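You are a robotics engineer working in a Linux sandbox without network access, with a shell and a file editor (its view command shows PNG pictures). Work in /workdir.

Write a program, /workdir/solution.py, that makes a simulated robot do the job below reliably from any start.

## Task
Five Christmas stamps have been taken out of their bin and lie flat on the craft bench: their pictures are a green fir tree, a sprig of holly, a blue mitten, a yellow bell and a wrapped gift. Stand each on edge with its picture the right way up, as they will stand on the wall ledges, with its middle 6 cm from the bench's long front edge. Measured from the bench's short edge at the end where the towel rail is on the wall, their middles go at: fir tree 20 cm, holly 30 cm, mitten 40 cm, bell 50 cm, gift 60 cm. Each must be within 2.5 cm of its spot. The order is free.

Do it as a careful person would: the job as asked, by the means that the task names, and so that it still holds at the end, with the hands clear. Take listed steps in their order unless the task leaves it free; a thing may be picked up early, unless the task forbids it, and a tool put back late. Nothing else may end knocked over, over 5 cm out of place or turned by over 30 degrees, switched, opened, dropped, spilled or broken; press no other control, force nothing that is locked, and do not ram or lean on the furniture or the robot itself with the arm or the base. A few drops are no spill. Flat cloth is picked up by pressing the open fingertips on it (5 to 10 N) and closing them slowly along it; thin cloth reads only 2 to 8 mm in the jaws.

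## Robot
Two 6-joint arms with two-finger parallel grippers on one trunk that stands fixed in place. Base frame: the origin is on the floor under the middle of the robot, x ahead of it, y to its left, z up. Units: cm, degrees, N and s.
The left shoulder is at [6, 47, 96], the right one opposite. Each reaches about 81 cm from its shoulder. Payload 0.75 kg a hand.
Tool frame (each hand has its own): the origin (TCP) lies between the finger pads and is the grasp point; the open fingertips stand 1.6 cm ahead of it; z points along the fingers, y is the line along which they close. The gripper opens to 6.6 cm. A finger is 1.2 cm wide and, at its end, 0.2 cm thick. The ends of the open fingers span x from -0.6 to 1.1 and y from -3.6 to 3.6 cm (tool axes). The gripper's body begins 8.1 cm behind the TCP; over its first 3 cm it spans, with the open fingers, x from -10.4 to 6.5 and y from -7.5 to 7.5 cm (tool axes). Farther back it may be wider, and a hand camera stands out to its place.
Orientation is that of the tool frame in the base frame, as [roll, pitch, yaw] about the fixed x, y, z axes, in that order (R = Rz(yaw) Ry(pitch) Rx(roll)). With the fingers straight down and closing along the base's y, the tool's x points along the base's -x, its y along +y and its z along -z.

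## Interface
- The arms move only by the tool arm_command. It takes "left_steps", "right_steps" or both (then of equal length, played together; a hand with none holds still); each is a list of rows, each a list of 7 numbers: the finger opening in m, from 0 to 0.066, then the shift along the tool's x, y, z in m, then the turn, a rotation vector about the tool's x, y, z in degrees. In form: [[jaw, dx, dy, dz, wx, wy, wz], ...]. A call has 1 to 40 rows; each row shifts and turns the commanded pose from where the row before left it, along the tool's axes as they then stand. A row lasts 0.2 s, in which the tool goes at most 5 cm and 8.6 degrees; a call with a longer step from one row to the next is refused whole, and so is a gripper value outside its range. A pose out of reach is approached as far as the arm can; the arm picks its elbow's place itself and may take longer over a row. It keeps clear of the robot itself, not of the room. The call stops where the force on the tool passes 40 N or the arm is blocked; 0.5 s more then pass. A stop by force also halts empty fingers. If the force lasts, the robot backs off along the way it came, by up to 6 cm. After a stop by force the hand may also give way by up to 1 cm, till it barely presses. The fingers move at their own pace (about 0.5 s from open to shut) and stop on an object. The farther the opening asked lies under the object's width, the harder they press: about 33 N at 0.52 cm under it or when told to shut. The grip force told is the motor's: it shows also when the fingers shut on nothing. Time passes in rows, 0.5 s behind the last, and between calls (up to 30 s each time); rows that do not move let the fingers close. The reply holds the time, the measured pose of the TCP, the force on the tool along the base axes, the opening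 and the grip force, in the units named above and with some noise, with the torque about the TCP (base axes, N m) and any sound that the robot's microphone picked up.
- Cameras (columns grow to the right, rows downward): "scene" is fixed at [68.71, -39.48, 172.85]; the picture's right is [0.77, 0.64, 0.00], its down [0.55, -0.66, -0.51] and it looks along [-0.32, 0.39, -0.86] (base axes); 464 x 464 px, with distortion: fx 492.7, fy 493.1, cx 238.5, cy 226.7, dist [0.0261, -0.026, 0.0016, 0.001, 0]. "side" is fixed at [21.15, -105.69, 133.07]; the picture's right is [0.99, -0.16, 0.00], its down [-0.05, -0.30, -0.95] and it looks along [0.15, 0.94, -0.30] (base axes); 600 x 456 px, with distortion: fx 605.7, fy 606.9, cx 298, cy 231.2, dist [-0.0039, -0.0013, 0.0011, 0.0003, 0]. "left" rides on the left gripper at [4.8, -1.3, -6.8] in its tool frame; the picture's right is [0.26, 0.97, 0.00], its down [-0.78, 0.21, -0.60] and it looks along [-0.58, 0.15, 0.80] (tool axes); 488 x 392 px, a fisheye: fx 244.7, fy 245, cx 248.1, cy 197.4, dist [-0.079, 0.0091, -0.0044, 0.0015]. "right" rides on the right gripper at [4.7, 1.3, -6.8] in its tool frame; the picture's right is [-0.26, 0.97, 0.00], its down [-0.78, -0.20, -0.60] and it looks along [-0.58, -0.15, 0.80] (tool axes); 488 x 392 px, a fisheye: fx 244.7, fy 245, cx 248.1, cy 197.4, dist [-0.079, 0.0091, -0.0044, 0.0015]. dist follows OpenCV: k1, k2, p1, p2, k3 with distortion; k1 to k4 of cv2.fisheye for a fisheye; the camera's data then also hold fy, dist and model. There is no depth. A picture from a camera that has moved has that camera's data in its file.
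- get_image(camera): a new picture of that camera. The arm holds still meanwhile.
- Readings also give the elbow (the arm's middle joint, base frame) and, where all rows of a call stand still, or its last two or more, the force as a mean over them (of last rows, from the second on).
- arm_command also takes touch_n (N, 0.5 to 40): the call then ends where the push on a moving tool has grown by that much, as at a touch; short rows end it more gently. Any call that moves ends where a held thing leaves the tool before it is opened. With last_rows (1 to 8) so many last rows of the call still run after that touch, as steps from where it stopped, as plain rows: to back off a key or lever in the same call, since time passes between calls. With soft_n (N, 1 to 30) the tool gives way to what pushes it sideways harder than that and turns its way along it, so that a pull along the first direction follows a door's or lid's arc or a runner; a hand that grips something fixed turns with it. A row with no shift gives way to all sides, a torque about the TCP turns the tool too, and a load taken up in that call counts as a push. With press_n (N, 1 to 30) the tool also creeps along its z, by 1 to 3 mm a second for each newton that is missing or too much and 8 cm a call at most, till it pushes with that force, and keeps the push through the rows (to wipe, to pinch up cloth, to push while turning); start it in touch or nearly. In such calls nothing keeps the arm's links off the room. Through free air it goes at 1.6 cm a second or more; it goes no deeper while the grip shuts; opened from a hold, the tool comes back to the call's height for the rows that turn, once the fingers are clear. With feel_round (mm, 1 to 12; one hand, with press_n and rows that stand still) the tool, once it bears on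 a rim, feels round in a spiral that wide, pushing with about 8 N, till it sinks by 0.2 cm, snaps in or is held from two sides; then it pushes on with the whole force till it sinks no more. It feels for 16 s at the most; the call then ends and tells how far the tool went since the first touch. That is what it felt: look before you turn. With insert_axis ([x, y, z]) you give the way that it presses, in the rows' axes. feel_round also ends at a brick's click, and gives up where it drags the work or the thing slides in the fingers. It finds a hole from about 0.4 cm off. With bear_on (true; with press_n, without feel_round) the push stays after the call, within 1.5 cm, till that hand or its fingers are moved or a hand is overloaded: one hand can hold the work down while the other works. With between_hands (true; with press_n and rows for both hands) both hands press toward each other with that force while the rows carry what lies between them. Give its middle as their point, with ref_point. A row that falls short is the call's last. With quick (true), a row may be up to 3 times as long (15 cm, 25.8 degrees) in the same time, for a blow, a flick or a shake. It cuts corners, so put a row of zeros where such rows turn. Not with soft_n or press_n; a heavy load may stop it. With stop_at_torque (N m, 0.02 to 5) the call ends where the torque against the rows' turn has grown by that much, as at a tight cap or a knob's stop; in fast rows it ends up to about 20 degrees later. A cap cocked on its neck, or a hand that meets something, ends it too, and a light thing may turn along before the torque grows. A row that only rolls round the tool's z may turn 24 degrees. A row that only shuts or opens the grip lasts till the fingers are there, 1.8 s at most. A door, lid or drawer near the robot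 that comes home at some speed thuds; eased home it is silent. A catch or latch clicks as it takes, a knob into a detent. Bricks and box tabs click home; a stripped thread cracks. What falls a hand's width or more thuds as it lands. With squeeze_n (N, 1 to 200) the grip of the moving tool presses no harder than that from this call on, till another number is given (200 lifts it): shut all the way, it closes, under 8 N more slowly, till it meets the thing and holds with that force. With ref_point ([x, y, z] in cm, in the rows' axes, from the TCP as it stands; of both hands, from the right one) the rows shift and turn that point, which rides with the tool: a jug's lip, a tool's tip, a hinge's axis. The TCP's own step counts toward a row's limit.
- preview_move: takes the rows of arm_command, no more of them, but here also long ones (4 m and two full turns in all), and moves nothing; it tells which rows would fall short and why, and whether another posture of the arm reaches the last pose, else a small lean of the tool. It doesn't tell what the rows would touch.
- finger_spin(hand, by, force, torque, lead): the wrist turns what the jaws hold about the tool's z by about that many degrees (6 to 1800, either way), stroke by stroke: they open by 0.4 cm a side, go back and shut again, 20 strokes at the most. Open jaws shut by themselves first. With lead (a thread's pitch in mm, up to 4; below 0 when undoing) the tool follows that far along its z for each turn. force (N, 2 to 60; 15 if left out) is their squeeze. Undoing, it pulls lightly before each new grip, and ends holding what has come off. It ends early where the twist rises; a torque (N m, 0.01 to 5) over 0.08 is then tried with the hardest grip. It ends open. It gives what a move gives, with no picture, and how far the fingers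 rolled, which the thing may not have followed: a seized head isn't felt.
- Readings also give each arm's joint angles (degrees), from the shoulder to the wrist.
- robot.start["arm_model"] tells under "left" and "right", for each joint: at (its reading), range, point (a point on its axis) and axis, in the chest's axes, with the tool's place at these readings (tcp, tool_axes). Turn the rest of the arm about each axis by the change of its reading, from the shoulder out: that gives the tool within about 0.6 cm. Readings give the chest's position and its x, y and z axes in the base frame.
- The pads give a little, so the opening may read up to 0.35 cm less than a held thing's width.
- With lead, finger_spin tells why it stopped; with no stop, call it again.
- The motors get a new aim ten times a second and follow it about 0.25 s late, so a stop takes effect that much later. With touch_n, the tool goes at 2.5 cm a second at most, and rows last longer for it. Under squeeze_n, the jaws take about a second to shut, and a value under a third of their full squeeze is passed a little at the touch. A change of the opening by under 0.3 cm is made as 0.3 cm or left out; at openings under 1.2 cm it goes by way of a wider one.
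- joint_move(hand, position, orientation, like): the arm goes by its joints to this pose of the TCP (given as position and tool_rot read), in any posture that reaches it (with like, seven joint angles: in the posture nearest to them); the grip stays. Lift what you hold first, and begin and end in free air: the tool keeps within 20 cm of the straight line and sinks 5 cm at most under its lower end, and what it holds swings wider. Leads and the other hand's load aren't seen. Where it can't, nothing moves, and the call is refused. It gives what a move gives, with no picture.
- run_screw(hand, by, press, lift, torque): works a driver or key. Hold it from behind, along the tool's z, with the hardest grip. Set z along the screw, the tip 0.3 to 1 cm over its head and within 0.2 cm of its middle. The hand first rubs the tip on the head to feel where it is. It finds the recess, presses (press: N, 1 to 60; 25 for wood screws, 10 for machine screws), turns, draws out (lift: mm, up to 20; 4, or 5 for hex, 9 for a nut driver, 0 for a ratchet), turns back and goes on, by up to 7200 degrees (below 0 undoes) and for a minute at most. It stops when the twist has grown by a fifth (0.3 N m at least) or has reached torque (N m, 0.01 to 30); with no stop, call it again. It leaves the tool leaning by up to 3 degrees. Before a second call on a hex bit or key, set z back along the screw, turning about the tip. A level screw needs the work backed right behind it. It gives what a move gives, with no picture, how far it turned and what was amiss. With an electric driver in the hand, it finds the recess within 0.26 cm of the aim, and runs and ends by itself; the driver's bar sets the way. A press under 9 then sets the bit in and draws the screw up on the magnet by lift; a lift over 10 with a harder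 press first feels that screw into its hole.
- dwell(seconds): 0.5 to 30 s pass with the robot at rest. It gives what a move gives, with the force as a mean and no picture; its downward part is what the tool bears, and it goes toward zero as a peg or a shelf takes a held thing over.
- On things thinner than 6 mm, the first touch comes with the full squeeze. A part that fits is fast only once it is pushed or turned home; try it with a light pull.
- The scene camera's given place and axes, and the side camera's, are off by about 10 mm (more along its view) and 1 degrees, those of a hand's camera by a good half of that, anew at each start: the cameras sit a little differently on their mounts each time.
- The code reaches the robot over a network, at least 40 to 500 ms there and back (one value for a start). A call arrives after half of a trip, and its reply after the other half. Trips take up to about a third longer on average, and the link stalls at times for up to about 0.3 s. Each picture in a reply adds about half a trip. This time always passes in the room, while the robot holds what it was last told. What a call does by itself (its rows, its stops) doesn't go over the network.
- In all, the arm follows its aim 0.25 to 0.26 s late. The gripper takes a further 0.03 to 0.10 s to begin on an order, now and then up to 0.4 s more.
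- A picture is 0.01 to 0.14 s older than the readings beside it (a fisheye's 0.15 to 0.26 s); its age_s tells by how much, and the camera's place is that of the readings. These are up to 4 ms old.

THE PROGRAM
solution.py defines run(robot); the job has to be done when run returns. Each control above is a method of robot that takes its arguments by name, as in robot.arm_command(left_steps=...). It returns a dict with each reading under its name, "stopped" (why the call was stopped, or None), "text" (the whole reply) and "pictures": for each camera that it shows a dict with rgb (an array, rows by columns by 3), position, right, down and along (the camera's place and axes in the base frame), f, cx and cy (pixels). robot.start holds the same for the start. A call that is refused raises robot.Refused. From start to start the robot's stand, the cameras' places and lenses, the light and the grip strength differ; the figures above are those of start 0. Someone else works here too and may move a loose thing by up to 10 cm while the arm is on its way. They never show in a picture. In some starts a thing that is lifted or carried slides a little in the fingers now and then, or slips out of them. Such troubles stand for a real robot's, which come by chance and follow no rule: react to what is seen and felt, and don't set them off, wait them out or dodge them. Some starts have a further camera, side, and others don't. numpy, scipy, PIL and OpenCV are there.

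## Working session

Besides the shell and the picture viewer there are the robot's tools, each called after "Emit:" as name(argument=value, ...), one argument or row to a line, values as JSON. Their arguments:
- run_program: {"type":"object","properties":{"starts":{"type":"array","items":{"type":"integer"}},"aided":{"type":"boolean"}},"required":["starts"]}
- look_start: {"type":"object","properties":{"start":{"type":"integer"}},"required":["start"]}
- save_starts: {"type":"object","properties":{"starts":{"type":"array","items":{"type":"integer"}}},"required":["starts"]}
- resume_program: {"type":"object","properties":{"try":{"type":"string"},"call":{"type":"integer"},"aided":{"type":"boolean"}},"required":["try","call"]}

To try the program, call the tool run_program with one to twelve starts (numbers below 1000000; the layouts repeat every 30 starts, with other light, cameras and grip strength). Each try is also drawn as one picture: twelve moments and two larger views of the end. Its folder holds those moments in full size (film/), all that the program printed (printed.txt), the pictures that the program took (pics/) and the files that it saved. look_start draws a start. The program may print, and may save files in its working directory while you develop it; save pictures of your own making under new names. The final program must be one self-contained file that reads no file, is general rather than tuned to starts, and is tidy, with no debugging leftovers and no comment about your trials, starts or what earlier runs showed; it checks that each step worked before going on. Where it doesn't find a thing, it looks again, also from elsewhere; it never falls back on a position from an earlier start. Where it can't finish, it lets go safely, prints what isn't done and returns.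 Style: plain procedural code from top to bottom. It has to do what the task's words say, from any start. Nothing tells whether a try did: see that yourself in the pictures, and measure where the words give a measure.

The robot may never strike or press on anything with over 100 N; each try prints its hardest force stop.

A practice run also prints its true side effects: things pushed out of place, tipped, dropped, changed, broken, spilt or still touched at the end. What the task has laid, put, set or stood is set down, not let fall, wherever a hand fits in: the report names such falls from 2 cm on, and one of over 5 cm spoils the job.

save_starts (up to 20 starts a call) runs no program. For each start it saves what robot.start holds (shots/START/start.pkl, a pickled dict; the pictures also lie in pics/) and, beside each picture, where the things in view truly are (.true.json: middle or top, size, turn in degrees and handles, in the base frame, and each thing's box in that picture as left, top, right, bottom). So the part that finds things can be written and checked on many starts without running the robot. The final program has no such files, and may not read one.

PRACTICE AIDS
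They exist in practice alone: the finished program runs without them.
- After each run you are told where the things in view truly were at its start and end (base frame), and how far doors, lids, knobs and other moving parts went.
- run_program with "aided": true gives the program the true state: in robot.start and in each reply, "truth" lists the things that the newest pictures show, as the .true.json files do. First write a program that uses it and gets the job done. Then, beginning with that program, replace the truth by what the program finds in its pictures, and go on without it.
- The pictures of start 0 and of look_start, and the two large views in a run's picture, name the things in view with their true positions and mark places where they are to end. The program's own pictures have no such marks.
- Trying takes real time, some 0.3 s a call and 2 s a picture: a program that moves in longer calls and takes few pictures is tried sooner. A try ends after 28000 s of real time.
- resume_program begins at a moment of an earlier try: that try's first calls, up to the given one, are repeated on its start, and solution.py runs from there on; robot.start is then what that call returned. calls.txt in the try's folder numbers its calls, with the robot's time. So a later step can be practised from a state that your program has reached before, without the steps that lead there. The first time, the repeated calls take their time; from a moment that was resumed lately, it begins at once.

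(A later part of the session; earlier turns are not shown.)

```bash
cd /workdir && ls -la dev && cat dev/build.sh && cat dev/p1_base.py
```

```text
total 50952
drwxr-xr-x 2 agent agent     4096 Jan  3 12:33 .
drwxr-xr-x 8 agent agent     4096 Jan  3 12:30 ..
-rw-r--r-- 1 agent agent  8151946 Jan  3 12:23 avg.pkl
-rw-r--r-- 1 agent agent     1654 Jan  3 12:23 avg.py
-rwxr-xr-x 1 agent agent      209 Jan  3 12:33 build.sh
-rw-r--r-- 1 agent agent    49867 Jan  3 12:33 core.py
-rw-r--r-- 1 agent agent     3818 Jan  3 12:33 debug.py
-rw-r--r-- 1 agent agent     3499 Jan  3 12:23 draw.pkl
-rw-r--r-- 1 agent agent     2623 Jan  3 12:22 draw0.py
-rw-r--r-- 1 agent agent     1090 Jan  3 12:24 err.py
-rw-r--r-- 1 agent agent     1540 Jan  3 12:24 err2.py
-rw-r--r-- 1 agent agent 38660714 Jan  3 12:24 errs.pkl
-rw-r--r-- 1 agent agent     1411 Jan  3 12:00 exp1.py
-rw-r--r-- 1 agent agent     2504 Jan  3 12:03 exp2.py
-rw-r--r-- 1 agent agent     2943 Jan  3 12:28 finger.py
-rw-r--r-- 1 agent agent    41173 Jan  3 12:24 fits.pkl
-rw-r--r-- 1 agent agent     1000 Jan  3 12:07 fric.py
-rw-r--r-- 1 agent agent     2845 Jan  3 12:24 lib0.py
-rw-r--r-- 1 agent agent      917 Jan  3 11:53 mont.py
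-rw-r--r-- 1 agent agent    13518 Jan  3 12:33 p1_base.py
-rw-r--r-- 1 agent agent    16472 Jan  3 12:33 p2_vision.py
-rw-r--r-- 1 agent agent     9507 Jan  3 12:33 p3_motion.py
-rw-r--r-- 1 agent agent    10370 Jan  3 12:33 p4_job.py
-rw-r--r-- 1 agent agent      971 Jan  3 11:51 summ.py
-rw-r--r-- 1 agent agent  1019338 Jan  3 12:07 t0.pkl
-rw-r--r-- 1 agent agent  4085282 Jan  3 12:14 t1.pkl
-rw-r--r-- 1 agent agent      744 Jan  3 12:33 t_first.py
-rw-r--r-- 1 agent agent     2084 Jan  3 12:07 tmpl1.py
-rw-r--r-- 1 agent agent     5663 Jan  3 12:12 tmpl2.py
-rw-r--r-- 1 agent agent     3532 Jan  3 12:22 vis.py
-rw-r--r-- 1 agent agent      692 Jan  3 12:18 zoom.py
#!/bin/sh
cd /workdir
cat dev/p1_base.py dev/p2_vision.py dev/p3_motion.py dev/p4_job.py > dev/core.py
if [ "$1" = debug ]; then cat dev/core.py dev/debug.py > solution.py; else cp dev/core.py solution.py; fi
"""Stand five Christmas stamps on edge in a row along the craft bench's front edge.

The hands first look over the bench; that calibrates arms and cameras and finds the bench's
corner. Each stamp is then gripped by its sides with the hand leaning inward, tipped upright in the
air and set down with the hand leaning outward. Where no single grip reaches both poses, the stamp
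is put down in between and gripped anew. Every grip and every placement is checked by camera.

Units are cm and degrees; poses are 4x4 matrices in the base frame.
Stamp frame: origin in the block's middle, x to the picture's right, y up in it, z out of it.
Bench frame: origin on the front corner at the towel rail's end (the robot's left), x toward the
back of the bench, y to the left, z up.
"""
import functools
import itertools

import cv2
import numpy as np
from scipy.ndimage import map_coordinates, maximum_filter1d
from scipy.optimize import least_squares
from scipy.spatial.transform import Rotation

# ------------------------------------------------------------------------------------ the job

SPOT_FROM_END = {"fir": 20.0, "holly": 30.0, "mitten": 40.0, "bell": 50.0, "gift": 60.0}
SPOT_FROM_FRONT = 6.0
SPOT_TOLERANCE = 1.5
YAW_TOLERANCE = 10.0
UPRIGHT = np.array([[0.0, 0.0, -1.0], [-1.0, 0.0, 0.0], [0.0, 1.0, 0.0]])

# ------------------------------------------------------------------------------------ the stamps

SIZES = {"fir": (5.6, 7.2, 2.4), "holly": (5.8, 5.4, 2.4), "mitten": (4.4, 5.4, 2.4),
         "bell": (4.8, 5.0, 2.4), "gift": (4.6, 4.8, 2.4)}
COLOURS = {"wood": (205, 175, 140), "ink": (40, 34, 28), "green": (88, 132, 72),
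           "red": (180, 58, 48), "yellow": (214, 170, 58), "blue": (108, 145, 180),
           "white": (225, 220, 205), "brown": (140, 100, 62)}

# Shapes as (kind, colour, points in mm). A "half" is completed by its mirror image, a "pair" is
# drawn a second time mirrored.
DRAWINGS = {
    "fir": [
        ("half", "brown", "0,-17 2.3,-17 2.3,-23.2 0,-23.2"),
        ("half", "green", "0,-3.2 18.2,-17.6 7.2,-16 0,-17.9"),
        ("half", "green", "0,7.2 14.3,-7.4 5.7,-6 0,-8"),
        ("half", "green", "0,17.2 9.8,2.7 3.9,4.1 0,2.1"),
        ("dots", "red", "-3.5,5.9 -4.6,-3.5 4.5,-1.9 -6.9,-12 8,-13.2"),
        ("half", "yellow", "0,24.6 1.2,21.6 4.4,21.4 1.9,19.4 2.7,16.3 0,18")],
    "holly": [
        ("half", "green", "0,0.3 5.4,-5.2 3.3,-8.4 7,-11.7 3.4,-15.1 5,-18.9 0,-23.1"),
        ("pair", "green", "0.5,1.3 1.9,7.6 5.9,7.3 6.8,12.1 11.5,10.7 14,13.9 20.1,11.8 "
                          "18.9,5.6 14.8,5 13.8,0.1 9.2,1.6 7.4,-1.8"),
        ("line", "ink", "0,-0.7 0,-20.5"),
        ("line", "ink", "-18.1,10.5 0,0.6 18.1,10.5"),
        ("discs", "red", "-2.8,-1 2.8,-1 0,3.6")],
    "mitten": [
        ("whole", "blue", "-6.9,-9.4 -7.5,-3.8 -8.5,-1.7 -13.3,1.6 -14.2,3.4 -13.3,5.4 -11.4,6.2 "
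                          "-8.5,3.8 -7.2,3.4 -6.4,4.8 -6,12.2 -4.8,15.1 -1.9,17.3 1.4,18 4.7,17.3 "
                          "7.9,15.1 9.3,12.2 10,6 9.9,-1.8 9.5,-7.6 8.6,-9.4"),
        ("whole", "white", "-7.3,-9.5 9.1,-9.5 9.1,-16.8 -7.3,-16.8"),
        ("line", "ink", "-6.2,-16.8 -6.2,-9.5 -3.9,-9.5 -3.9,-16.8 -1.6,-16.8 -1.6,-9.5 0.5,-9.5 "
                        "0.5,-16.8 2.8,-16.8 2.8,-9.5 5,-9.5 5,-16.8 7.2,-16.8 7.2,-9.5"),
        ("fine", "white", "1.8,9.6 2.9,6.5 6.1,7.1 4,4.6 6.1,2.1 2.9,2.7 1.8,-0.4 0.7,2.7 "
                          "-2.5,2.1 -0.5,4.6 -2.5,7.1 0.7,6.5")],
    "bell": [
        ("discs", "ink", "0,-14.2"),
        ("pair", "red", "0,15.2 1.7,18.1 3.9,19.5 10,18.8 6.7,14.9 4,13.4"),
        ("half", "yellow", "0,13.7 3.3,13.4 6.2,11.7 7.9,8.8 8.5,4.6 9,-0.8 10,-4.6 11.3,-6.3 "
                           "15.4,-9.8 16,-11.2 15.2,-12.5 11,-13.2 0,-13.5"),
        ("line", "ink", "-10.8,-6.3 -5.6,-7.2 0,-7.7 5.6,-7.2 10.8,-6.3")],
    "gift": [
        ("pair", "red", "0.1,9.8 0.5,12.9 2.6,15.8 9.6,16.9 7.3,11.7 5.4,9.6"),
        ("half", "green", "0,4.4 12.9,4.4 12.9,-16.5 0,-16.5"),
        ("half", "green", "0,9.4 14.7,9.4 14.7,4.4 0,4.4"),
        ("half", "red", "0,9.4 2.4,9.4 2.4,-16.5 0,-16.5")],
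}
TEXEL = 0.025      # cm per pixel of a drawn face
SEARCH_CELL = 0.15  # cm per pixel while searching
GOOD_MATCH = 0.82

# Other things lie farther back on the bench. From each depth on, the hand stays above that height.
KEEP_OUT = ((25.0, 3.7), (30.0, 5.0), (40.0, 14.0))

# ------------------------------------------------------------------------------------ the robot

UPPER_ARM = np.array([5.955, 0.0, 30.0])
FOREARM = 30.0
HAND = 19.97
MAX_REACH = 58.5    # shoulder to wrist, short of a straight elbow
OPEN = 6.6
PADS = np.array([0.35, 0.0, 1.1])   # where the fingers bear on what they hold, tool frame
FINGERS_DOWN = np.diag([-1.0, 1.0, -1.0])

# Friction makes each joint trail its aim: aim minus angle while it turns up, and down.
LAG_UP = np.array([0.15, -0.2, 0.1, 0.15, 0.22, 0.2])
LAG_DOWN = np.array([-0.15, -2.1, -0.8, -0.2, -0.25, -0.1])

# Edges (from, to) that bound one finger, y counted from its tip's inner face, and the hand's body.
FINGER_EDGES = (((-0.3, 0.0, 1.6), (-2.3, 0.5, -4.5)), ((1.0, 0.0, 1.6), (2.6, 0.5, -4.5)),
                ((-0.3, 0.3, 1.6), (-2.0, 2.8, -4.5)), ((1.0, 0.3, 1.6), (2.4, 2.8, -4.5)))
BODY_EDGES = (((3.2, -7.5, -8.1), (3.2, 7.5, -8.1)), ((-3.2, -7.5, -8.1), (-3.2, 7.5, -8.1)),
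              ((3.5, -7.5, -11.5), (3.5, 7.5, -11.5)), ((5.7, -2.5, -6.2), (5.7, 2.5, -6.2)),
              ((6.5, -2.5, -8.1), (6.5, 2.5, -8.1)), ((-10.4, -2.3, -9.6), (-10.4, 2.3, -9.6)),
              ((-11.2, -2.3, -11.8), (-11.2, 2.3, -11.8)), ((-7.0, -2.3, -9.8), (-7.0, 2.3, -9.8)))
# Edges of an open finger that the hand's camera sees against the bench, tool frame.
FINGER_OUTLINE = (((1.51, 4.68, -1.5), (0.83, 3.5, 1.6)), ((0.83, 3.3, 1.6), (-0.13, 3.3, 1.6)),
                  ((-0.13, 3.3, 1.6), (-1.72, 3.7, -3.0)))


# ------------------------------------------------------------------------------------ geometry

def pose(rotation=np.eye(3), position=(0.0, 0.0, 0.0)):
    """Make a pose, or a stack of poses."""
    rotation, position = np.asarray(rotation), np.asarray(position)
    out = np.zeros(np.broadcast_shapes(rotation.shape[:-2], position.shape[:-1]) + (4, 4))
    out[..., :3, :3], out[..., :3, 3], out[..., 3, 3] = rotation, position, 1.0
    return out


def turn(axis, degrees):
    """Rotation about "x", "y" or "z" by one angle or an array of them."""
    angle = np.radians(degrees)
    i, j, k = {"x": (1, 2, 0), "y": (2, 0, 1), "z": (0, 1, 2)}[axis]
    out = np.zeros(np.shape(angle) + (3, 3))
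    out[..., i, i] = out[..., j, j] = np.cos(angle)
    out[..., j, i], out[..., i, j], out[..., k, k] = np.sin(angle), -np.sin(angle), 1.0
    return out


def nudge(six):
    """Pose from a shift and a rotation vector."""
    return pose(Rotation.from_rotvec(np.radians(six[3:])).as_matrix(), six[:3])


def inverse(poses):
    back = np.swapaxes(poses[..., :3, :3], -1, -2)
    return pose(back, -(back @ poses[..., :3, 3:])[..., 0])


def apply(frame, points):
    return points @ frame[:3, :3].T + frame[:3, 3]


def raised(poses, height):
    out = poses.copy()
    out[..., 2, 3] += height
    return out


def gap(first, second):
    """Distance and angle between two poses."""
    step = inverse(first) @ second
    return np.linalg.norm(step[:3, 3]), np.degrees(Rotation.from_matrix(step[:3, :3]).magnitude())


def between(first, second, count):
    """Evenly spaced poses after the first one, up to and including the second."""
    spin = Rotation.from_matrix(first[:3, :3].T @ second[:3, :3]).as_rotvec()
    share = np.arange(1, count + 1)[:, None] / count
    return pose(first[:3, :3] @ Rotation.from_rotvec(share * spin).as_matrix(),
                first[:3, 3] + share * (second[:3, 3] - first[:3, 3]))


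def along_edges(edges, spacing):
    """Points along line segments, their ends included."""
    return np.vstack([np.linspace(a, b, int(np.ceil(np.linalg.norm(np.subtract(a, b)) / spacing)) + 1)
                      for a, b in edges])


def both_sides(points):
    return np.vstack([points, points * (1, -1, 1)])


def finger_points(opening):
    return both_sides(along_edges(FINGER_EDGES, 2.2) + (0.0, opening / 2, 0.0))


def stamp_points(name):
    """Corners of a stamp and the middles of its edges and faces, in its own frame."""
    return np.array(list(itertools.product((-0.5, 0.0, 0.5), repeat=3))) * SIZES[name]


def half_height(name, rotations):
    """How far a stamp turned like this reaches above and below its middle."""
    return np.abs(rotations[..., 2, :3]) @ SIZES[name] / 2


def resting(name, rotations, places, level):
    """Poses of a stamp that rests on the bench with its middle over the given places."""
    poses = pose(rotations, np.concatenate([places[..., :2], 0 * places[..., :1]], -1))
    return raised(poses, level + half_height(name, poses))


def squared_up(rotation):
    """The nearest rotation in which a stamp rests flush on one of its faces."""
    axis = np.argmax(np.abs(rotation[2]))
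    up = rotation[:, axis] * np.sign(rotation[2, axis])
    return Rotation.align_vectors([(0, 0, 1)], [up])[0].as_matrix() @ rotation


def rest_rotations(yaws):
    """A stamp on each of its six faces, picture up first, turned by each of the yaws."""
    rolls = (0, 90, 180, 270)
    faces = [turn("z", -90), turn("z", -90) @ turn("x", 180)] + [UPRIGHT @ turn("z", r) for r in rolls]
    return np.array([turn("z", yaws) @ face for face in faces])


def goal_pose(world, name):
    spot = (SPOT_FROM_FRONT, -SPOT_FROM_END[name], SIZES[name][1] / 2)
    return world["bench"] @ pose(UPRIGHT, spot)


def is_placed(world, name):
    if name not in world["stamps"]:
        return False
    distance, angle = gap(world["stamps"][name], goal_pose(world, name))
    return distance < SPOT_TOLERANCE and angle < YAW_TOLERANCE


# ------------------------------------------------------------------------------------ the arms

def forward(arm, joints):
    """Tool pose that the motors report at these six joint angles."""
    q = np.moveaxis(np.asarray(joints), -1, 0)
    upper = turn("z", q[0]) @ turn("y", q[1])
    fore = upper @ turn("y", q[2])
    tool = fore @ turn("z", q[3]) @ turn("y", q[4]) @ turn("z", q[5])
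    return pose(tool, arm["shoulder"] + upper @ UPPER_ARM + FOREARM * fore[..., 2] + HAND * tool[..., 2])


def wrist_offset(arm, poses):
    return poses[..., :3, 3] - HAND * poses[..., :3, 2] - arm["shoulder"]


def backward(arm, poses):
    """Joint angles, elbow up, for reported tool poses; beyond reach the elbow is straight."""
    wrist = wrist_offset(arm, poses)
    x, y, z = np.moveaxis(wrist, -1, 0)
    upper, crook = np.linalg.norm(UPPER_ARM), np.arctan2(UPPER_ARM[0], UPPER_ARM[2])
    cosine = ((wrist ** 2).sum(-1) - upper ** 2 - FOREARM ** 2) / (2 * upper * FOREARM)
    bend = np.arccos(np.clip(cosine, -1, 1))
    lean = np.arctan2(np.hypot(x, y), z) - np.arctan2(FOREARM * np.sin(bend), upper + FOREARM * np.cos(bend))
    arm_angles = np.degrees([np.arctan2(y, x), lean - crook, bend + crook])
    fore = turn("z", arm_angles[0]) @ turn("y", arm_angles[1] + arm_angles[2])
    w = np.swapaxes(fore, -1, -2) @ poses[..., :3, :3]
    wrist_angles = np.degrees([np.arctan2(w[..., 1, 2], w[..., 0, 2]),
                               np.arccos(np.clip(w[..., 2, 2], -1, 1)),
                               np.arctan2(w[..., 2, 1], -w[..., 2, 0])])
    return np.stack([*arm_angles, *wrist_angles], -1)


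def tool_at(arm, joints):
    """Calibrated pose of the tool at these joint readings."""
    return forward(arm, joints + arm["errors"][:6]) @ nudge(arm["errors"][6:])


def joints_for(arm, poses):
    """Joint readings at which the tool truly has these poses."""
    return backward(arm, poses @ inverse(nudge(arm["errors"][6:]))) - arm["errors"][:6]


def tool_now(arm):
    return tool_at(arm, arm["joints"])


def strain(arm, poses):
    """How awkward tool poses are for an arm; infinite where it cannot take them and lift off."""
    q = joints_for(arm, poses)
    reach = np.linalg.norm(wrist_offset(arm, raised(forward(arm, q), 3.0)), axis=-1)
    possible = ((reach < MAX_REACH) & (reach > 15) & (np.abs(q[..., 0]) < 130) & (q[..., 1] < 62)
                & (np.abs(q[..., 3]) < 140) & (q[..., 4] > 15) & (q[..., 4] < 118) & (np.abs(q[..., 5]) < 165))
    cost = (0.4 * (q[..., 3] / 100) ** 2 + 0.4 * (q[..., 5] / 100) ** 2
            + 0.03 * np.maximum(reach - 53, 0) ** 2 + 0.03 * np.maximum(35 - q[..., 4], 0))
    return np.where(possible, cost, np.inf)


def reported_tool(reading, hand):
    rotation = Rotation.from_euler("xyz", reading[hand + "_tool_rot"], degrees=True).as_matrix()
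    return pose(rotation, reading[hand + "_position"])


def reported_camera(picture):
    axes = np.transpose([picture["right"], picture["down"], picture["along"]])
    return pose(Rotation.from_matrix(axes).as_matrix(), picture["position"])


def new_arm(start, hand):
    """What is known about one arm: its calibration, its last readings and its aim."""
    tool = reported_tool(start, hand)
    mount = inverse(tool) @ reported_camera(start["pictures"][hand])
    arm = {"hand": hand, "side": 1 if hand == "left" else -1, "jaw": OPEN, "width": OPEN,
           "shoulder": np.add(start["chest position"], start["arm_model"][hand]["point"][1]),
           "given_mount": mount, "mount": mount, "errors": np.zeros(12)}
    arm["joints"] = backward(arm, tool)
    arm["aim"] = arm["joints"] + (LAG_UP + LAG_DOWN) / 2
    return arm
```

```bash
cd /workdir && cat dev/p2_vision.py
```

```text
# ------------------------------------------------------------------------------------ pictures

def project(view, points):
    """Pixels of points given in the camera's frame."""
    x, y, z = np.moveaxis(points, -1, 0)
    d = view["dist"]
    if view["model"] == "fisheye":
        radius = np.hypot(x, y) + 1e-9
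        angle = np.minimum(np.arctan2(radius, z), 1.6)
        scale = angle * np.polyval([d[3], d[2], d[1], d[0], 1], angle ** 2) / radius
        u, v = x * scale, y * scale
    else:
        a, b = (np.clip(c / np.maximum(z, 1e-3), -1, 1) for c in (x, y))
        r2 = a * a + b * b
        scale = np.polyval([d[4], d[1], d[0], 1], r2)
        u = a * scale + 2 * d[2] * a * b + d[3] * (r2 + 2 * a * a)
        v = b * scale + 2 * d[3] * a * b + d[2] * (r2 + 2 * b * b)
    return np.stack([view["f"] * u + view["cx"], view["fy"] * v + view["cy"]], -1)


def pixel_rays(view):
    """Direction of every pixel in the camera's frame."""
    rows, columns = np.indices(view["rgb"].shape[:2], float)
    matrix = np.array([[view["f"], 0, view["cx"]], [0, view["fy"], view["cy"]], [0, 0, 1]])
    undistort = cv2.fisheye.undistortPoints if view["model"] == "fisheye" else cv2.undistortPoints
    flat = undistort(np.dstack([columns, rows]).reshape(-1, 1, 2), matrix, np.array(view["dist"], float))
    return np.dstack([flat.reshape(*rows.shape, 2), np.ones_like(rows)])


def fixed_view(picture):
    """A picture with its camera's pose, its pixels' rays and a mask of its usable pixels."""
    view = dict(picture, pose=reported_camera(picture), usable=np.ones(picture["rgb"].shape[:2], np.uint8))
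    view["rays"] = pixel_rays(view)
    return view


def mask_fingers(view, arm):
    """Leave the fingers and the dark rim of the fisheye out of a hand's view."""
    rows, columns = np.indices(view["rgb"].shape[:2])
    usable = (np.hypot(columns - view["cx"], rows - view["cy"]) < 0.96 * view["f"]).astype(np.uint8)
    for finger in np.split(finger_points(arm["width"]), 2):
        pixels = project(view, apply(inverse(arm["mount"]), finger))
        cv2.fillConvexPoly(usable, cv2.convexHull(np.round(pixels).astype(np.int32)), 0)
    view["usable"] = usable


def look(robot, arm):
    """Take a picture with a hand's camera, placed by the arm's calibration."""
    view = fixed_view(robot.get_image(camera=arm["hand"])["pictures"][arm["hand"]])
    arm["joints"] = backward(arm, view["pose"] @ inverse(arm["given_mount"]))
    view.update(hand=arm["hand"], joints=arm["joints"], pose=tool_now(arm) @ arm["mount"])
    mask_fingers(view, arm)
    return view


def unwarp(view, plane, reach, cell):
    """The picture laid onto a plane within reach (x, y) of its origin, and where that is usable."""
    x, y = (np.arange(-int(r / cell), int(r / cell) + 1) * cell for r in reach)
    grid = np.dstack([*np.meshgrid(x, -y), np.zeros((len(y), len(x)))])
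    pixels = project(view, apply(inverse(view["pose"]) @ plane, grid)).astype(np.float32)
    return (cv2.remap(view["rgb"], pixels, None, cv2.INTER_LINEAR, borderMode=cv2.BORDER_REPLICATE),
            cv2.remap(view["usable"], pixels, None, cv2.INTER_NEAREST), grid)


def blur(image, sigma):
    return cv2.GaussianBlur(image.astype(np.float32), (0, 0), sigma)


def log_colour(image, sigma):
    """Smoothed logarithm of the colours, in which light and colour cast are mere offsets."""
    return np.log(blur(image, sigma) + 12)


# ------------------------------------------------------------------------------------ finding stamps

@functools.cache
def drawn_face(name):
    """The picture side of a stamp as an image."""
    fine = 3
    scale = fine / TEXEL / 10
    columns, rows = (round(size / TEXEL) for size in SIZES[name][:2])
    image = np.full((rows * fine, columns * fine, 3), COLOURS["wood"], np.uint8)
    bold, thin, ink = round(0.9 * scale), round(0.4 * scale), COLOURS["ink"]
    for kind, colour, text in DRAWINGS[name]:
        points = np.array([pair.split(",") for pair in text.split()], float)
        mirrored = points[::-1] * (-1, 1)
        for shape in {"half": [np.vstack([points, mirrored])], "pair": [points, mirrored]}.get(kind, [points]):
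            pixels = np.round(shape * (scale, -scale) + (np.array(image.shape[1::-1]) - 1) / 2).astype(np.int32)
            if kind == "line":
                cv2.polylines(image, [pixels], False, ink, thin)
            elif kind == "dots":
                for centre in pixels.tolist():
                    cv2.circle(image, centre, round(1.3 * scale), COLOURS[colour], -1)
            elif kind == "discs":
                for centre in pixels.tolist():
                    cv2.circle(image, centre, round(3 * scale), COLOURS[colour], -1)
                    cv2.circle(image, centre, round(3 * scale), ink, bold)
            else:
                cv2.fillPoly(image, [pixels], COLOURS[colour])
                cv2.polylines(image, [pixels], True, ink, thin if kind == "fine" else bold)
    return cv2.resize(image, (columns, rows), interpolation=cv2.INTER_AREA)


def face_of(name, stamp):
    """Frame in the middle of a stamp's picture side."""
    return stamp @ pose(position=(0, 0, SIZES[name][2] / 2))


def facing(name, stamps, cameras):
    """Cosine of the angle under which cameras see a stamp's picture."""
    face = face_of(name, stamps)
    sight = cameras[..., :3, 3] - face[..., :3, 3]
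    return (sight * face[..., :3, 2]).sum(-1) / np.linalg.norm(sight, axis=-1)


def contrast(image):
    """Brightness and two colour differences, each against its surroundings."""
    red, green, blue = np.moveaxis(log_colour(image, 0.8), -1, 0)
    channels = np.dstack([0.2 * (red + green + blue), red - green, green - blue])
    return channels - blur(channels, 6)


@functools.cache
def search_pattern(name):
    small = cv2.resize(drawn_face(name), None, fx=TEXEL / SEARCH_CELL, fy=TEXEL / SEARCH_CELL,
                       interpolation=cv2.INTER_AREA)
    return contrast(small)[2:-2, 2:-2].copy()


def search_face(view, name, guess, radius):
    """Slide a stamp's picture over its guessed plane; give the best score and the pose there."""
    face = face_of(name, guess)
    image, usable, grid = unwarp(view, face, np.array(SIZES[name][:2]) / 2 + radius, SEARCH_CELL)
    pattern = search_pattern(name)
    scores = cv2.matchTemplate(contrast(image), pattern, cv2.TM_CCOEFF_NORMED)
    top, left = (np.array(pattern.shape[:2]) - 1) // 2
    scores *= usable[top:top + scores.shape[0], left:left + scores.shape[1]]
    row, column = np.unravel_index(np.argmax(scores), scores.shape)
    return scores[row, column], guess @ pose(position=grid[row + top, column + left])


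def compare_face(view, name, stamp, sigma):
    """Match a stamp's drawn face to the picture: the score, the misfit and its slopes by the pose."""
    half = np.array(SIZES[name][:2]) / 2
    face = inverse(view["pose"]) @ face_of(name, stamp)
    rim = project(view, apply(face, np.array(list(itertools.product((-1, 0, 1), (-1, 0, 1), (0,)))) * (*half, 0)))
    left, top = np.maximum(rim.min(0).astype(int) - 4, 0)
    right, bottom = np.minimum(rim.max(0).astype(int) + 5, view["usable"].shape[::-1])
    if min(right - left, bottom - top) < 12:
        return None
    window = np.s_[top:bottom, left:right]
    camera = inverse(face)
    rays = view["rays"][window] @ camera[:3, :3].T
    points = camera[:3, 3] + rays * (camera[2, 3] / np.maximum(-rays[..., 2:], 1e-3))
    pixel = np.linalg.norm(face[:3, 3]) / view["f"]
    inside = (np.abs(points[..., :2]) < half - 0.15 - sigma * pixel).all(-1)
    mask = inside & (view["usable"][window] > 0)
    if mask.sum() < max(60, 0.6 * inside.sum()):
        return None
    texels = ((points[..., :2] * (1, -1) + half) / TEXEL - 0.5).astype(np.float32)
    drawn = cv2.remap(blur(drawn_face(name), 0.6 * pixel / TEXEL), texels, None, cv2.INTER_LINEAR,
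                      borderMode=cv2.BORDER_REPLICATE)
    drawn = log_colour(drawn, sigma)
    down, across = np.gradient(drawn, axis=(0, 1))
    here = project(view, apply(face, points))
    layers = [log_colour(view["rgb"][window], sigma), drawn]
    for step in np.eye(6) * 0.01:
        flow = (project(view, apply(face @ nudge(step), points)) - here) / 0.01
        layers.append(-across * flow[..., :1] - down * flow[..., 1:])
    layers = np.dstack(layers)
    shade = max(3 * sigma, 0.35 / pixel)
    layers = layers - blur(layers * mask[..., None], shade) / (blur(mask, shade)[..., None] + 1e-4)
    seen, drawn, *slopes = np.moveaxis(layers[mask].reshape(-1, 8, 3), 1, 0)
    gain = np.clip((seen * drawn).sum(0) / (drawn ** 2).sum(0), 0.5, 1.6)
    score = (seen * drawn).sum() / np.sqrt((seen ** 2).sum() * (drawn ** 2).sum() + 1e-9)
    return score, (seen / gain - drawn).ravel(), np.reshape(slopes, (6, -1))


def fit_face(view, name, stamp, tilts):
    """Refine a stamp's pose on its picture; unless it tilts, it only turns about the vertical."""
    to_face = face_of(name, np.eye(4))
    spins = np.ones(3, bool) if tilts else np.abs(stamp[2, :3]) > 0.7
    for sigma in (2.5, 2.5, 1.6, 1.6, 1.0, 1.0, 1.0, 1.0):
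        match = compare_face(view, name, stamp, sigma)
        if match is None:
            return 0.0, stamp
        score, misfit, slopes = match
        damping = np.r_[np.ones(3), np.where(spins, 0.05, 1e9)] * (0.2 if sigma > 2 else 0.003)
        step = np.linalg.solve(slopes @ slopes.T + np.diag(damping), slopes @ misfit)
        stamp = stamp @ to_face @ nudge(step) @ inverse(to_face)
    return score, stamp


def at_height(view, name, stamp, height):
    """Slide a stamp along the line of sight to its picture until its middle is at that height."""
    sight = face_of(name, stamp)[:3, 3] - view["pose"][:3, 3]
    return pose(position=sight * (height - stamp[2, 3]) / min(sight[2], -1.0)) @ stamp


def find_stamp(view, name, guesses, radius, tilts=False):
    """The pose of a stamp within radius of one of the guessed poses, or None if it is not seen."""
    hits = [(*search_face(view, name, guess, radius), guess[2, 3])
            for guess in guesses if facing(name, guess, view["pose"]) > 0.2]
    hits.sort(key=lambda hit: -hit[0])
    best_score, best = GOOD_MATCH, None
    for rough_score, stamp, height in hits[:5]:
        if rough_score > max(0.4, hits[0][0] - 0.2):
            score, stamp = fit_face(view, name, stamp if tilts else at_height(view, name, stamp, height), tilts)
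            if score > best_score:
                best_score, best = score, stamp
    return best


def find_again(view, name, stamp, radius=3.0):
    """Find a stamp that rests about where and how it was last known to."""
    guesses = pose(turn("z", np.array([0, -12, 12])) @ stamp[:3, :3], stamp[:3, 3])
    return find_stamp(view, name, guesses, radius)


def find_flat(view, name, around, level, radius):
    """Find a stamp that lies picture up, however it is turned."""
    rotations = rest_rotations(np.arange(0, 360, 15))[0]
    return find_stamp(view, name, resting(name, rotations, around, level), radius)


# ------------------------------------------------------------------------------------ calibration

def calibrate_mount(arm, views):
    """Find where the camera truly sits on the hand, from the outline of the open fingers."""
    brightest = np.max([blur(view["rgb"].mean(-1), 0.7) for view in views], 0)
    rows, columns = np.array(brightest.shape) // 4
    dark = (brightest < np.percentile(brightest[rows:-rows, columns:-columns], (12, 65)).mean()).astype(np.uint8)
    outside = cv2.distanceTransform(1 - dark, cv2.DIST_L2, 5) - cv2.distanceTransform(dark, cv2.DIST_L2, 5)
    outside = blur(outside + dark - 0.5, 1.0).astype(float)
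    outline = both_sides(np.vstack([along_edges([edge], 0.2)[1:-1] for edge in FINGER_OUTLINE]))
    spread = np.array([0.4, 0.4, 0.8, 0.1, 0.1, 0.4])

    def misfit(six):
        pixels = project(views[0], apply(inverse(arm["given_mount"] @ nudge(six)), outline))
        return np.r_[map_coordinates(outside, pixels.T[::-1], order=1, mode="nearest"), six / spread]

    starts = np.vstack([np.zeros(6), np.diag(spread)[:3] * 1.5, np.diag(spread)[:3] * -1.5])
    best = min((least_squares(misfit, start, loss="soft_l1", x_scale=spread) for start in starts),
               key=lambda fit: fit.cost)
    arm["mount"] = arm["given_mount"] @ nudge(best.x)
    return np.median(np.abs(best.fun[:-6])) < 1.0


def calibrate_arms(arms, world, sightings):
    """Fit the arms' errors, the bench's height and the flat stamps' places to all sightings."""
    names = sorted({name for _, name, _ in sightings})
    marks = np.array(list(itertools.product((-1.3, 1.3), (-1.5, 1.5), (1.2,))))
    spread = np.tile([1.0, 1.0, 1.0, 2.5, 2.5, 2.5, 0.7, 0.7, 0.7, 2.5, 2.5, 2.5], 2)
    pixels = [project(view, apply(seen, marks)) for view, _, seen in sightings]

    def unpack(x):
        arms["left"]["errors"], arms["right"]["errors"], world["level"] = x[:12], x[12:24], x[24]
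        for name, place in zip(names, x[25:].reshape(-1, 3)):
            world["stamps"][name] = resting(name, turn("z", place[2]), place, x[24])
        for view in {id(view): view for view, _, _ in sightings}.values():
            view["pose"] = tool_at(arms[view["hand"]], view["joints"]) @ arms[view["hand"]]["mount"]

    def misfit(x):
        unpack(x)
        errors = [project(view, apply(inverse(view["pose"]) @ world["stamps"][name], marks)) - target
                  for (view, name, _), target in zip(sightings, pixels)]
        return np.r_[np.ravel(errors), x[:24] / spread]

    places = [(*stamp[:2, 3], np.degrees(np.arctan2(stamp[1, 0], stamp[0, 0])))
              for stamp in (world["stamps"][name] for name in names)]
    x = np.r_[arms["left"]["errors"], arms["right"]["errors"], world["level"], np.ravel(places)]
    for loss in ("soft_l1", "cauchy"):
        x = least_squares(misfit, x, loss=loss, f_scale=1.5, max_nfev=30).x
    errors = np.abs(misfit(x)[:-24]).reshape(len(sightings), -1).max(1)
    return [sighting for sighting, error in zip(sightings, errors) if error < 4]


def edge_points(view, frame, reach):
    """Scan the bench along a frame's x axis; give where each scan line first meets an edge."""
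    cell, span = 0.15, 3
    image, usable, grid = unwarp(view, frame, reach, cell)
    colour = cv2.blur(log_colour(image, 1.0), (1, 5))
    step = np.linalg.norm(colour[:, 2 * span:] - colour[:, :-2 * span], axis=-1)
    step *= cv2.erode(usable, np.ones((9, 15), np.uint8))[:, span:-span]
    points = []
    for row in range(0, len(step), 4):
        strong = np.flatnonzero(step[row] > 0.3)
        if len(strong):
            column = strong[0] + np.argmax(step[row, strong[0]:strong[0] + 3 * span])
            points.append(grid[row, column + span])
    return apply(frame, np.reshape(points, (-1, 3)))[:, :2]


def fit_edge(points, headings):
    """The line through most of the points, its normal among the headings: heading, offset, support."""
    best = (0.0, 0.0, np.zeros(len(points), bool))
    for heading in headings:
        offsets = points @ turn("z", heading)[:2, 0]
        for offset in offsets[::5]:
            near = np.abs(offsets - offset) < 0.35
            if near.sum() > best[2].sum():
                best = (heading, offsets[near].mean(), near)
    heading, offset, near = best
    if len(headings) > 1 and near.sum() > 2:
        local = points[near] @ turn("z", heading)[:2, :2]
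        slope, offset = np.polyfit(local[:, 1], local[:, 0], 1)
        heading, offset = heading - np.degrees(np.arctan(slope)), offset / np.hypot(1, slope)
    return heading, offset, near.sum()


def find_bench(views, world):
    """The bench's frame from its front and left edges in the hands' views, or None."""
    places = np.array([stamp[:3, 3] for stamp in world["stamps"].values()])
    x, y = np.median(places[:, :2], 0)
    outward = pose(turn("z", 180), (x - 22, y, world["level"]))
    points = np.vstack([edge_points(view, outward, (14, 36)) for view in views])
    heading, front, support = fit_edge(points, np.arange(-25, 25.1, 0.5))
    if support < 60:
        return None
    axes = pose(turn("z", heading), (0, 0, world["level"]))
    leftmost = apply(inverse(axes), places)[:, 1].max()
    leftward = axes @ pose(turn("z", 90), (front + 9, leftmost + 25, 0))
    points = np.vstack([edge_points(view, leftward, (20, 7.5)) for view in views])
    _, end, support = fit_edge(points, [heading + 90])
    return axes @ pose(position=(front, end, 0)) if support >= 20 else None
```

```bash
cd /workdir && cat dev/p3_motion.py
```

```text
# ------------------------------------------------------------------------------------ keeping clear

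def headroom(world, points, others, margin, keep_out=KEEP_OUT):
    """Least height of each set of points over the bench and over what is within margin under them."""
    local = apply(inverse(world["bench"]), points)
    floor = np.zeros(local.shape[:-1])
    for depth, height in keep_out:
        floor[local[..., 0] > depth] = height
    for name in others:
        stamp = world["stamps"][name]
        level_axes = np.abs(stamp[2, :3]) < 0.7
        beside = np.abs(apply(inverse(stamp), points)) - np.array(SIZES[name]) / 2
        over = (beside[..., level_axes] < margin).all(-1)
        floor[over] = np.maximum(floor[over], 2 * half_height(name, stamp))
    return (local[..., 2] - floor).min(-1)


def placed_points(poses, points):
    return points @ np.swapaxes(poses[..., :3, :3], -1, -2) + poses[..., None, :3, 3]


def other_stamps(world, name):
    return [other for other in world["stamps"] if other != name]


def grip_room(world, name, tools):
    """Headroom of the open fingers and of the hand's body at tool poses that grip a stamp."""
    others = other_stamps(world, name)
    return (headroom(world, placed_points(tools, finger_points(OPEN)), others, 0.5, ()),
            headroom(world, placed_points(tools, along_edges(BODY_EDGES, 3.0)), others, 1.0))


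# ------------------------------------------------------------------------------------ moving

def send(robot, arm, rows):
    """Play rows on one arm and keep its readings; give the reason if the robot stopped them."""
    for first in range(0, len(rows), 40):
        reply = robot.arm_command(**{arm["hand"] + "_steps": rows[first:first + 40]})
        arm["joints"] = backward(arm, reported_tool(reply, arm["hand"]))
        arm["width"] = reply[arm["hand"] + "_gripper_width"]
        if reply["stopped"]:
            print(f"The {arm['hand']} arm stopped: {reply['stopped']}")
            arm["aim"] = arm["joints"] + np.clip(0, LAG_DOWN, LAG_UP)
            return reply["stopped"]
    return None


def drive(robot, arm, poses, pressing=False):
    """Lead the tool through poses, aiming each joint ahead by what its friction holds it back."""
    at, lag = arm["joints"], arm["aim"] - arm["joints"]
    aims = [arm["aim"]]
    for target in joints_for(arm, poses):
        moves = np.abs(target - at) > 0.04
        new_lag = np.where(moves, np.where(target > at, LAG_UP, LAG_DOWN), lag)
        if np.abs(new_lag - lag).max() > 0.5:
            aims.append(at + new_lag)
        at, lag = np.where(moves, target, at), new_lag
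        aims.append(at + lag)
    commanded = forward(arm, np.array(aims))
    rows = []
    for start, end in zip(commanded, commanded[1:]):
        distance, angle = gap(start, end)
        for goal in between(start, end, int(max(distance / 4.5, angle / 8)) + 1):
            step, start = inverse(start) @ goal, goal
            spin = Rotation.from_matrix(step[:3, :3]).as_rotvec(degrees=True)
            rows.append([arm["jaw"] / 100, *(step[:3, 3] / 100).tolist(), *spin.tolist()])
    arm["aim"] = aims[-1]
    stopped = send(robot, arm, rows + [[arm["jaw"] / 100, 0, 0, 0, 0, 0, 0]])
    if not pressing:
        arm["aim"] = arm["joints"] + np.clip(arm["aim"] - arm["joints"], LAG_DOWN, LAG_UP)
    return stopped is None


def straight(start, goal, pace):
    """Poses on the straight way to a goal, at most pace cm apart."""
    distance, angle = gap(start, goal)
    return between(start, goal, int(max(distance / pace, angle / 3)) + 1)


def slide(robot, arm, goal, pace=0.6, pressing=False):
    """Move the tool slowly and straight to a pose close by."""
    return drive(robot, arm, straight(tool_now(arm), goal, pace), pressing)


def travel(robot, arm, world, goal, name=None, held=None):
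    """Bring the tool to a pose, as low as the bench and the things on it allow.

    If it holds the named stamp, held is that stamp's pose in the tool's frame.
    """
    points = np.vstack([finger_points(arm["width"]), along_edges(BODY_EDGES, 3.0)])
    if held is not None:
        points = np.vstack([points, apply(held, stamp_points(name))])
    others = other_stamps(world, name if held is not None else None)
    for pace in (2.5, 1.2, 0.8):
        start, end = arm["joints"], joints_for(arm, goal)
        count = int(max(gap(tool_now(arm), goal)[0], 0.6 * np.abs(end - start).max()) / pace * 1.4) + 2
        share = (1 - np.cos(np.linspace(0, np.pi, count + 1)[:, None])) / 2
        poses = tool_at(arm, start + share * (end - start))
        lift = np.maximum(1.0 - headroom(world, placed_points(poses, points), others, 1.5), 0)
        lifted = raised(poses, maximum_filter1d(lift, 7))
        path = [straight(poses[0], lifted[0], pace / 2), lifted, straight(lifted[-1], goal, pace / 3)]
        if drive(robot, arm, np.vstack(path)):
            return True
        if held is not None:
            break
    return False


def set_jaw(robot, arm, opening):
    arm["jaw"] = opening
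    send(robot, arm, [[opening / 100, 0, 0, 0, 0, 0, 0]] * 3)


def hand_pose(place, lean=0.0, yaw=0.0):
    """Tool pose with the fingers down, leaning outward from the robot by lean."""
    return pose(turn("z", yaw) @ turn("y", -lean) @ FINGERS_DOWN, place)


def within_reach(arm, tool):
    """A tool pose, drawn level toward the shoulder until the arm takes it with ease."""
    wrist = wrist_offset(arm, tool)
    room = np.sqrt(max((MAX_REACH - 3) ** 2 - wrist[2] ** 2, 1.0))
    surplus = max(1 - room / np.linalg.norm(wrist[:2]), 0)
    return pose(position=-surplus * wrist * (1, 1, 0)) @ tool


def park(robot, arm, world):
    """Raise a hand and bring it in front of its own shoulder, out of the other's way."""
    place = (arm["shoulder"][0] + 22, arm["shoulder"][1], world["level"] + 24)
    if gap(tool_now(arm), hand_pose(place))[0] > 5:
        travel(robot, arm, world, hand_pose(place))


def work_with(robot, arms, world, hand):
    """Clear the bench's middle for one hand and give its arm."""
    park(robot, arms["left" if hand == "right" else "right"], world)
    return arms[hand]


# ------------------------------------------------------------------------------------ planning

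@functools.cache
def grips_for(name):
    """Tool poses in a stamp's frame that pinch two opposite faces at the middle of the block."""
    closings = {0: (turn("z", 90), turn("z", -90)), 1: (np.eye(3), turn("z", 180)),
                2: (turn("x", 90), turn("x", -90))}
    rotations = np.vstack([base @ turn("y", np.arange(0, 360, 5)) for axis, bases in closings.items()
                           for base in bases if SIZES[name][axis] < OPEN - 0.5])
    return pose(rotations, (0, 0, 0.1) - 0.25 * rotations[:, :, 2] - rotations @ PADS)


def grip_costs(arm, world, name, stamps, grips):
    """Cost of each grip on a stamp resting in each of the poses; infinite where it does not work."""
    down = -stamps[:, 2, :3] @ grips[:, :3, 2].T
    sideways = np.abs(stamps[:, 2, :3] @ grips[:, :3, 1].T)
    costs = np.full(down.shape, np.inf)
    i, j = np.nonzero((down > np.cos(np.radians(68))) & (sideways < 0.3))
    cost = strain(arm, stamps[i] @ grips[j])
    i, j, cost = (array[np.isfinite(cost)] for array in (i, j, cost))
    tools = stamps[i] @ grips[j]
    fingers, body = grip_room(world, name, tools)
    hidden = facing(name, stamps[i], raised(tools, 2.5) @ arm["mount"]) < 0.4
    cost += 0.5 * np.maximum(2 - body, 0) + 0.5 * (1 - tools[:, 1, 1]) + 1.5 * hidden
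    costs[i, j] = np.where((fingers > 0.3) & (body > 0.6), cost, np.inf)
    return costs


def is_free(world, name, stamps):
    """Whether a stamp can rest in these poses without touching the others."""
    return headroom(world, placed_points(stamps, stamp_points(name)), other_stamps(world, name), 0.8) > -0.5


def stopovers(world, name, faces):
    """Free poses on the bench's front strip in which a stamp may be put down in between."""
    rotations = world["bench"][:3, :3] @ rest_rotations(np.arange(0, 360, 30))[faces].reshape(-1, 3, 3)
    places = apply(world["bench"], np.array(list(itertools.product((7.5, 11.5), range(-8, -84, -5), (0,)))))
    stamps = resting(name, rotations[:, None], places, world["level"]).reshape(-1, 4, 4)
    return stamps[is_free(world, name, stamps)]


def plan(arms, world, name):
    """First move of the cheapest way to a stamp's goal as (hand, grip, where to put it), or None."""
    start, goal = world["stamps"][name], goal_pose(world, name)
    if not is_free(world, name, goal):
        return None
    own_face = int(np.argmax(rest_rotations(np.zeros(1))[:, 0, 2] @ start[2, :3]))
    grips, hands, move_cost = grips_for(name), list(arms), 4.0
    for faces in ([], [own_face], list(range(6))):
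        stamps = np.vstack([[start, goal], stopovers(world, name, faces)])
        costs = np.hstack([grip_costs(arms[hand], world, name, stamps, grips) for hand in hands])
        detour = 0.02 * sum(np.linalg.norm(stamps[:, :3, 3] - end[:3, 3], axis=1) for end in (start, goal))
        to_go = np.full(len(stamps), np.inf)
        for _ in range(4):
            to_go[:2] = np.inf, 0.0
            putting = costs + to_go[:, None]
            taking = costs + putting.min(0)
            to_go = move_cost + detour + taking.min(1)
        if np.isfinite(to_go[0]):
            choice = np.argmin(taking[0])
            return hands[choice // len(grips)], grips[choice % len(grips)], stamps[np.argmin(putting[:, choice])]
    return None
```

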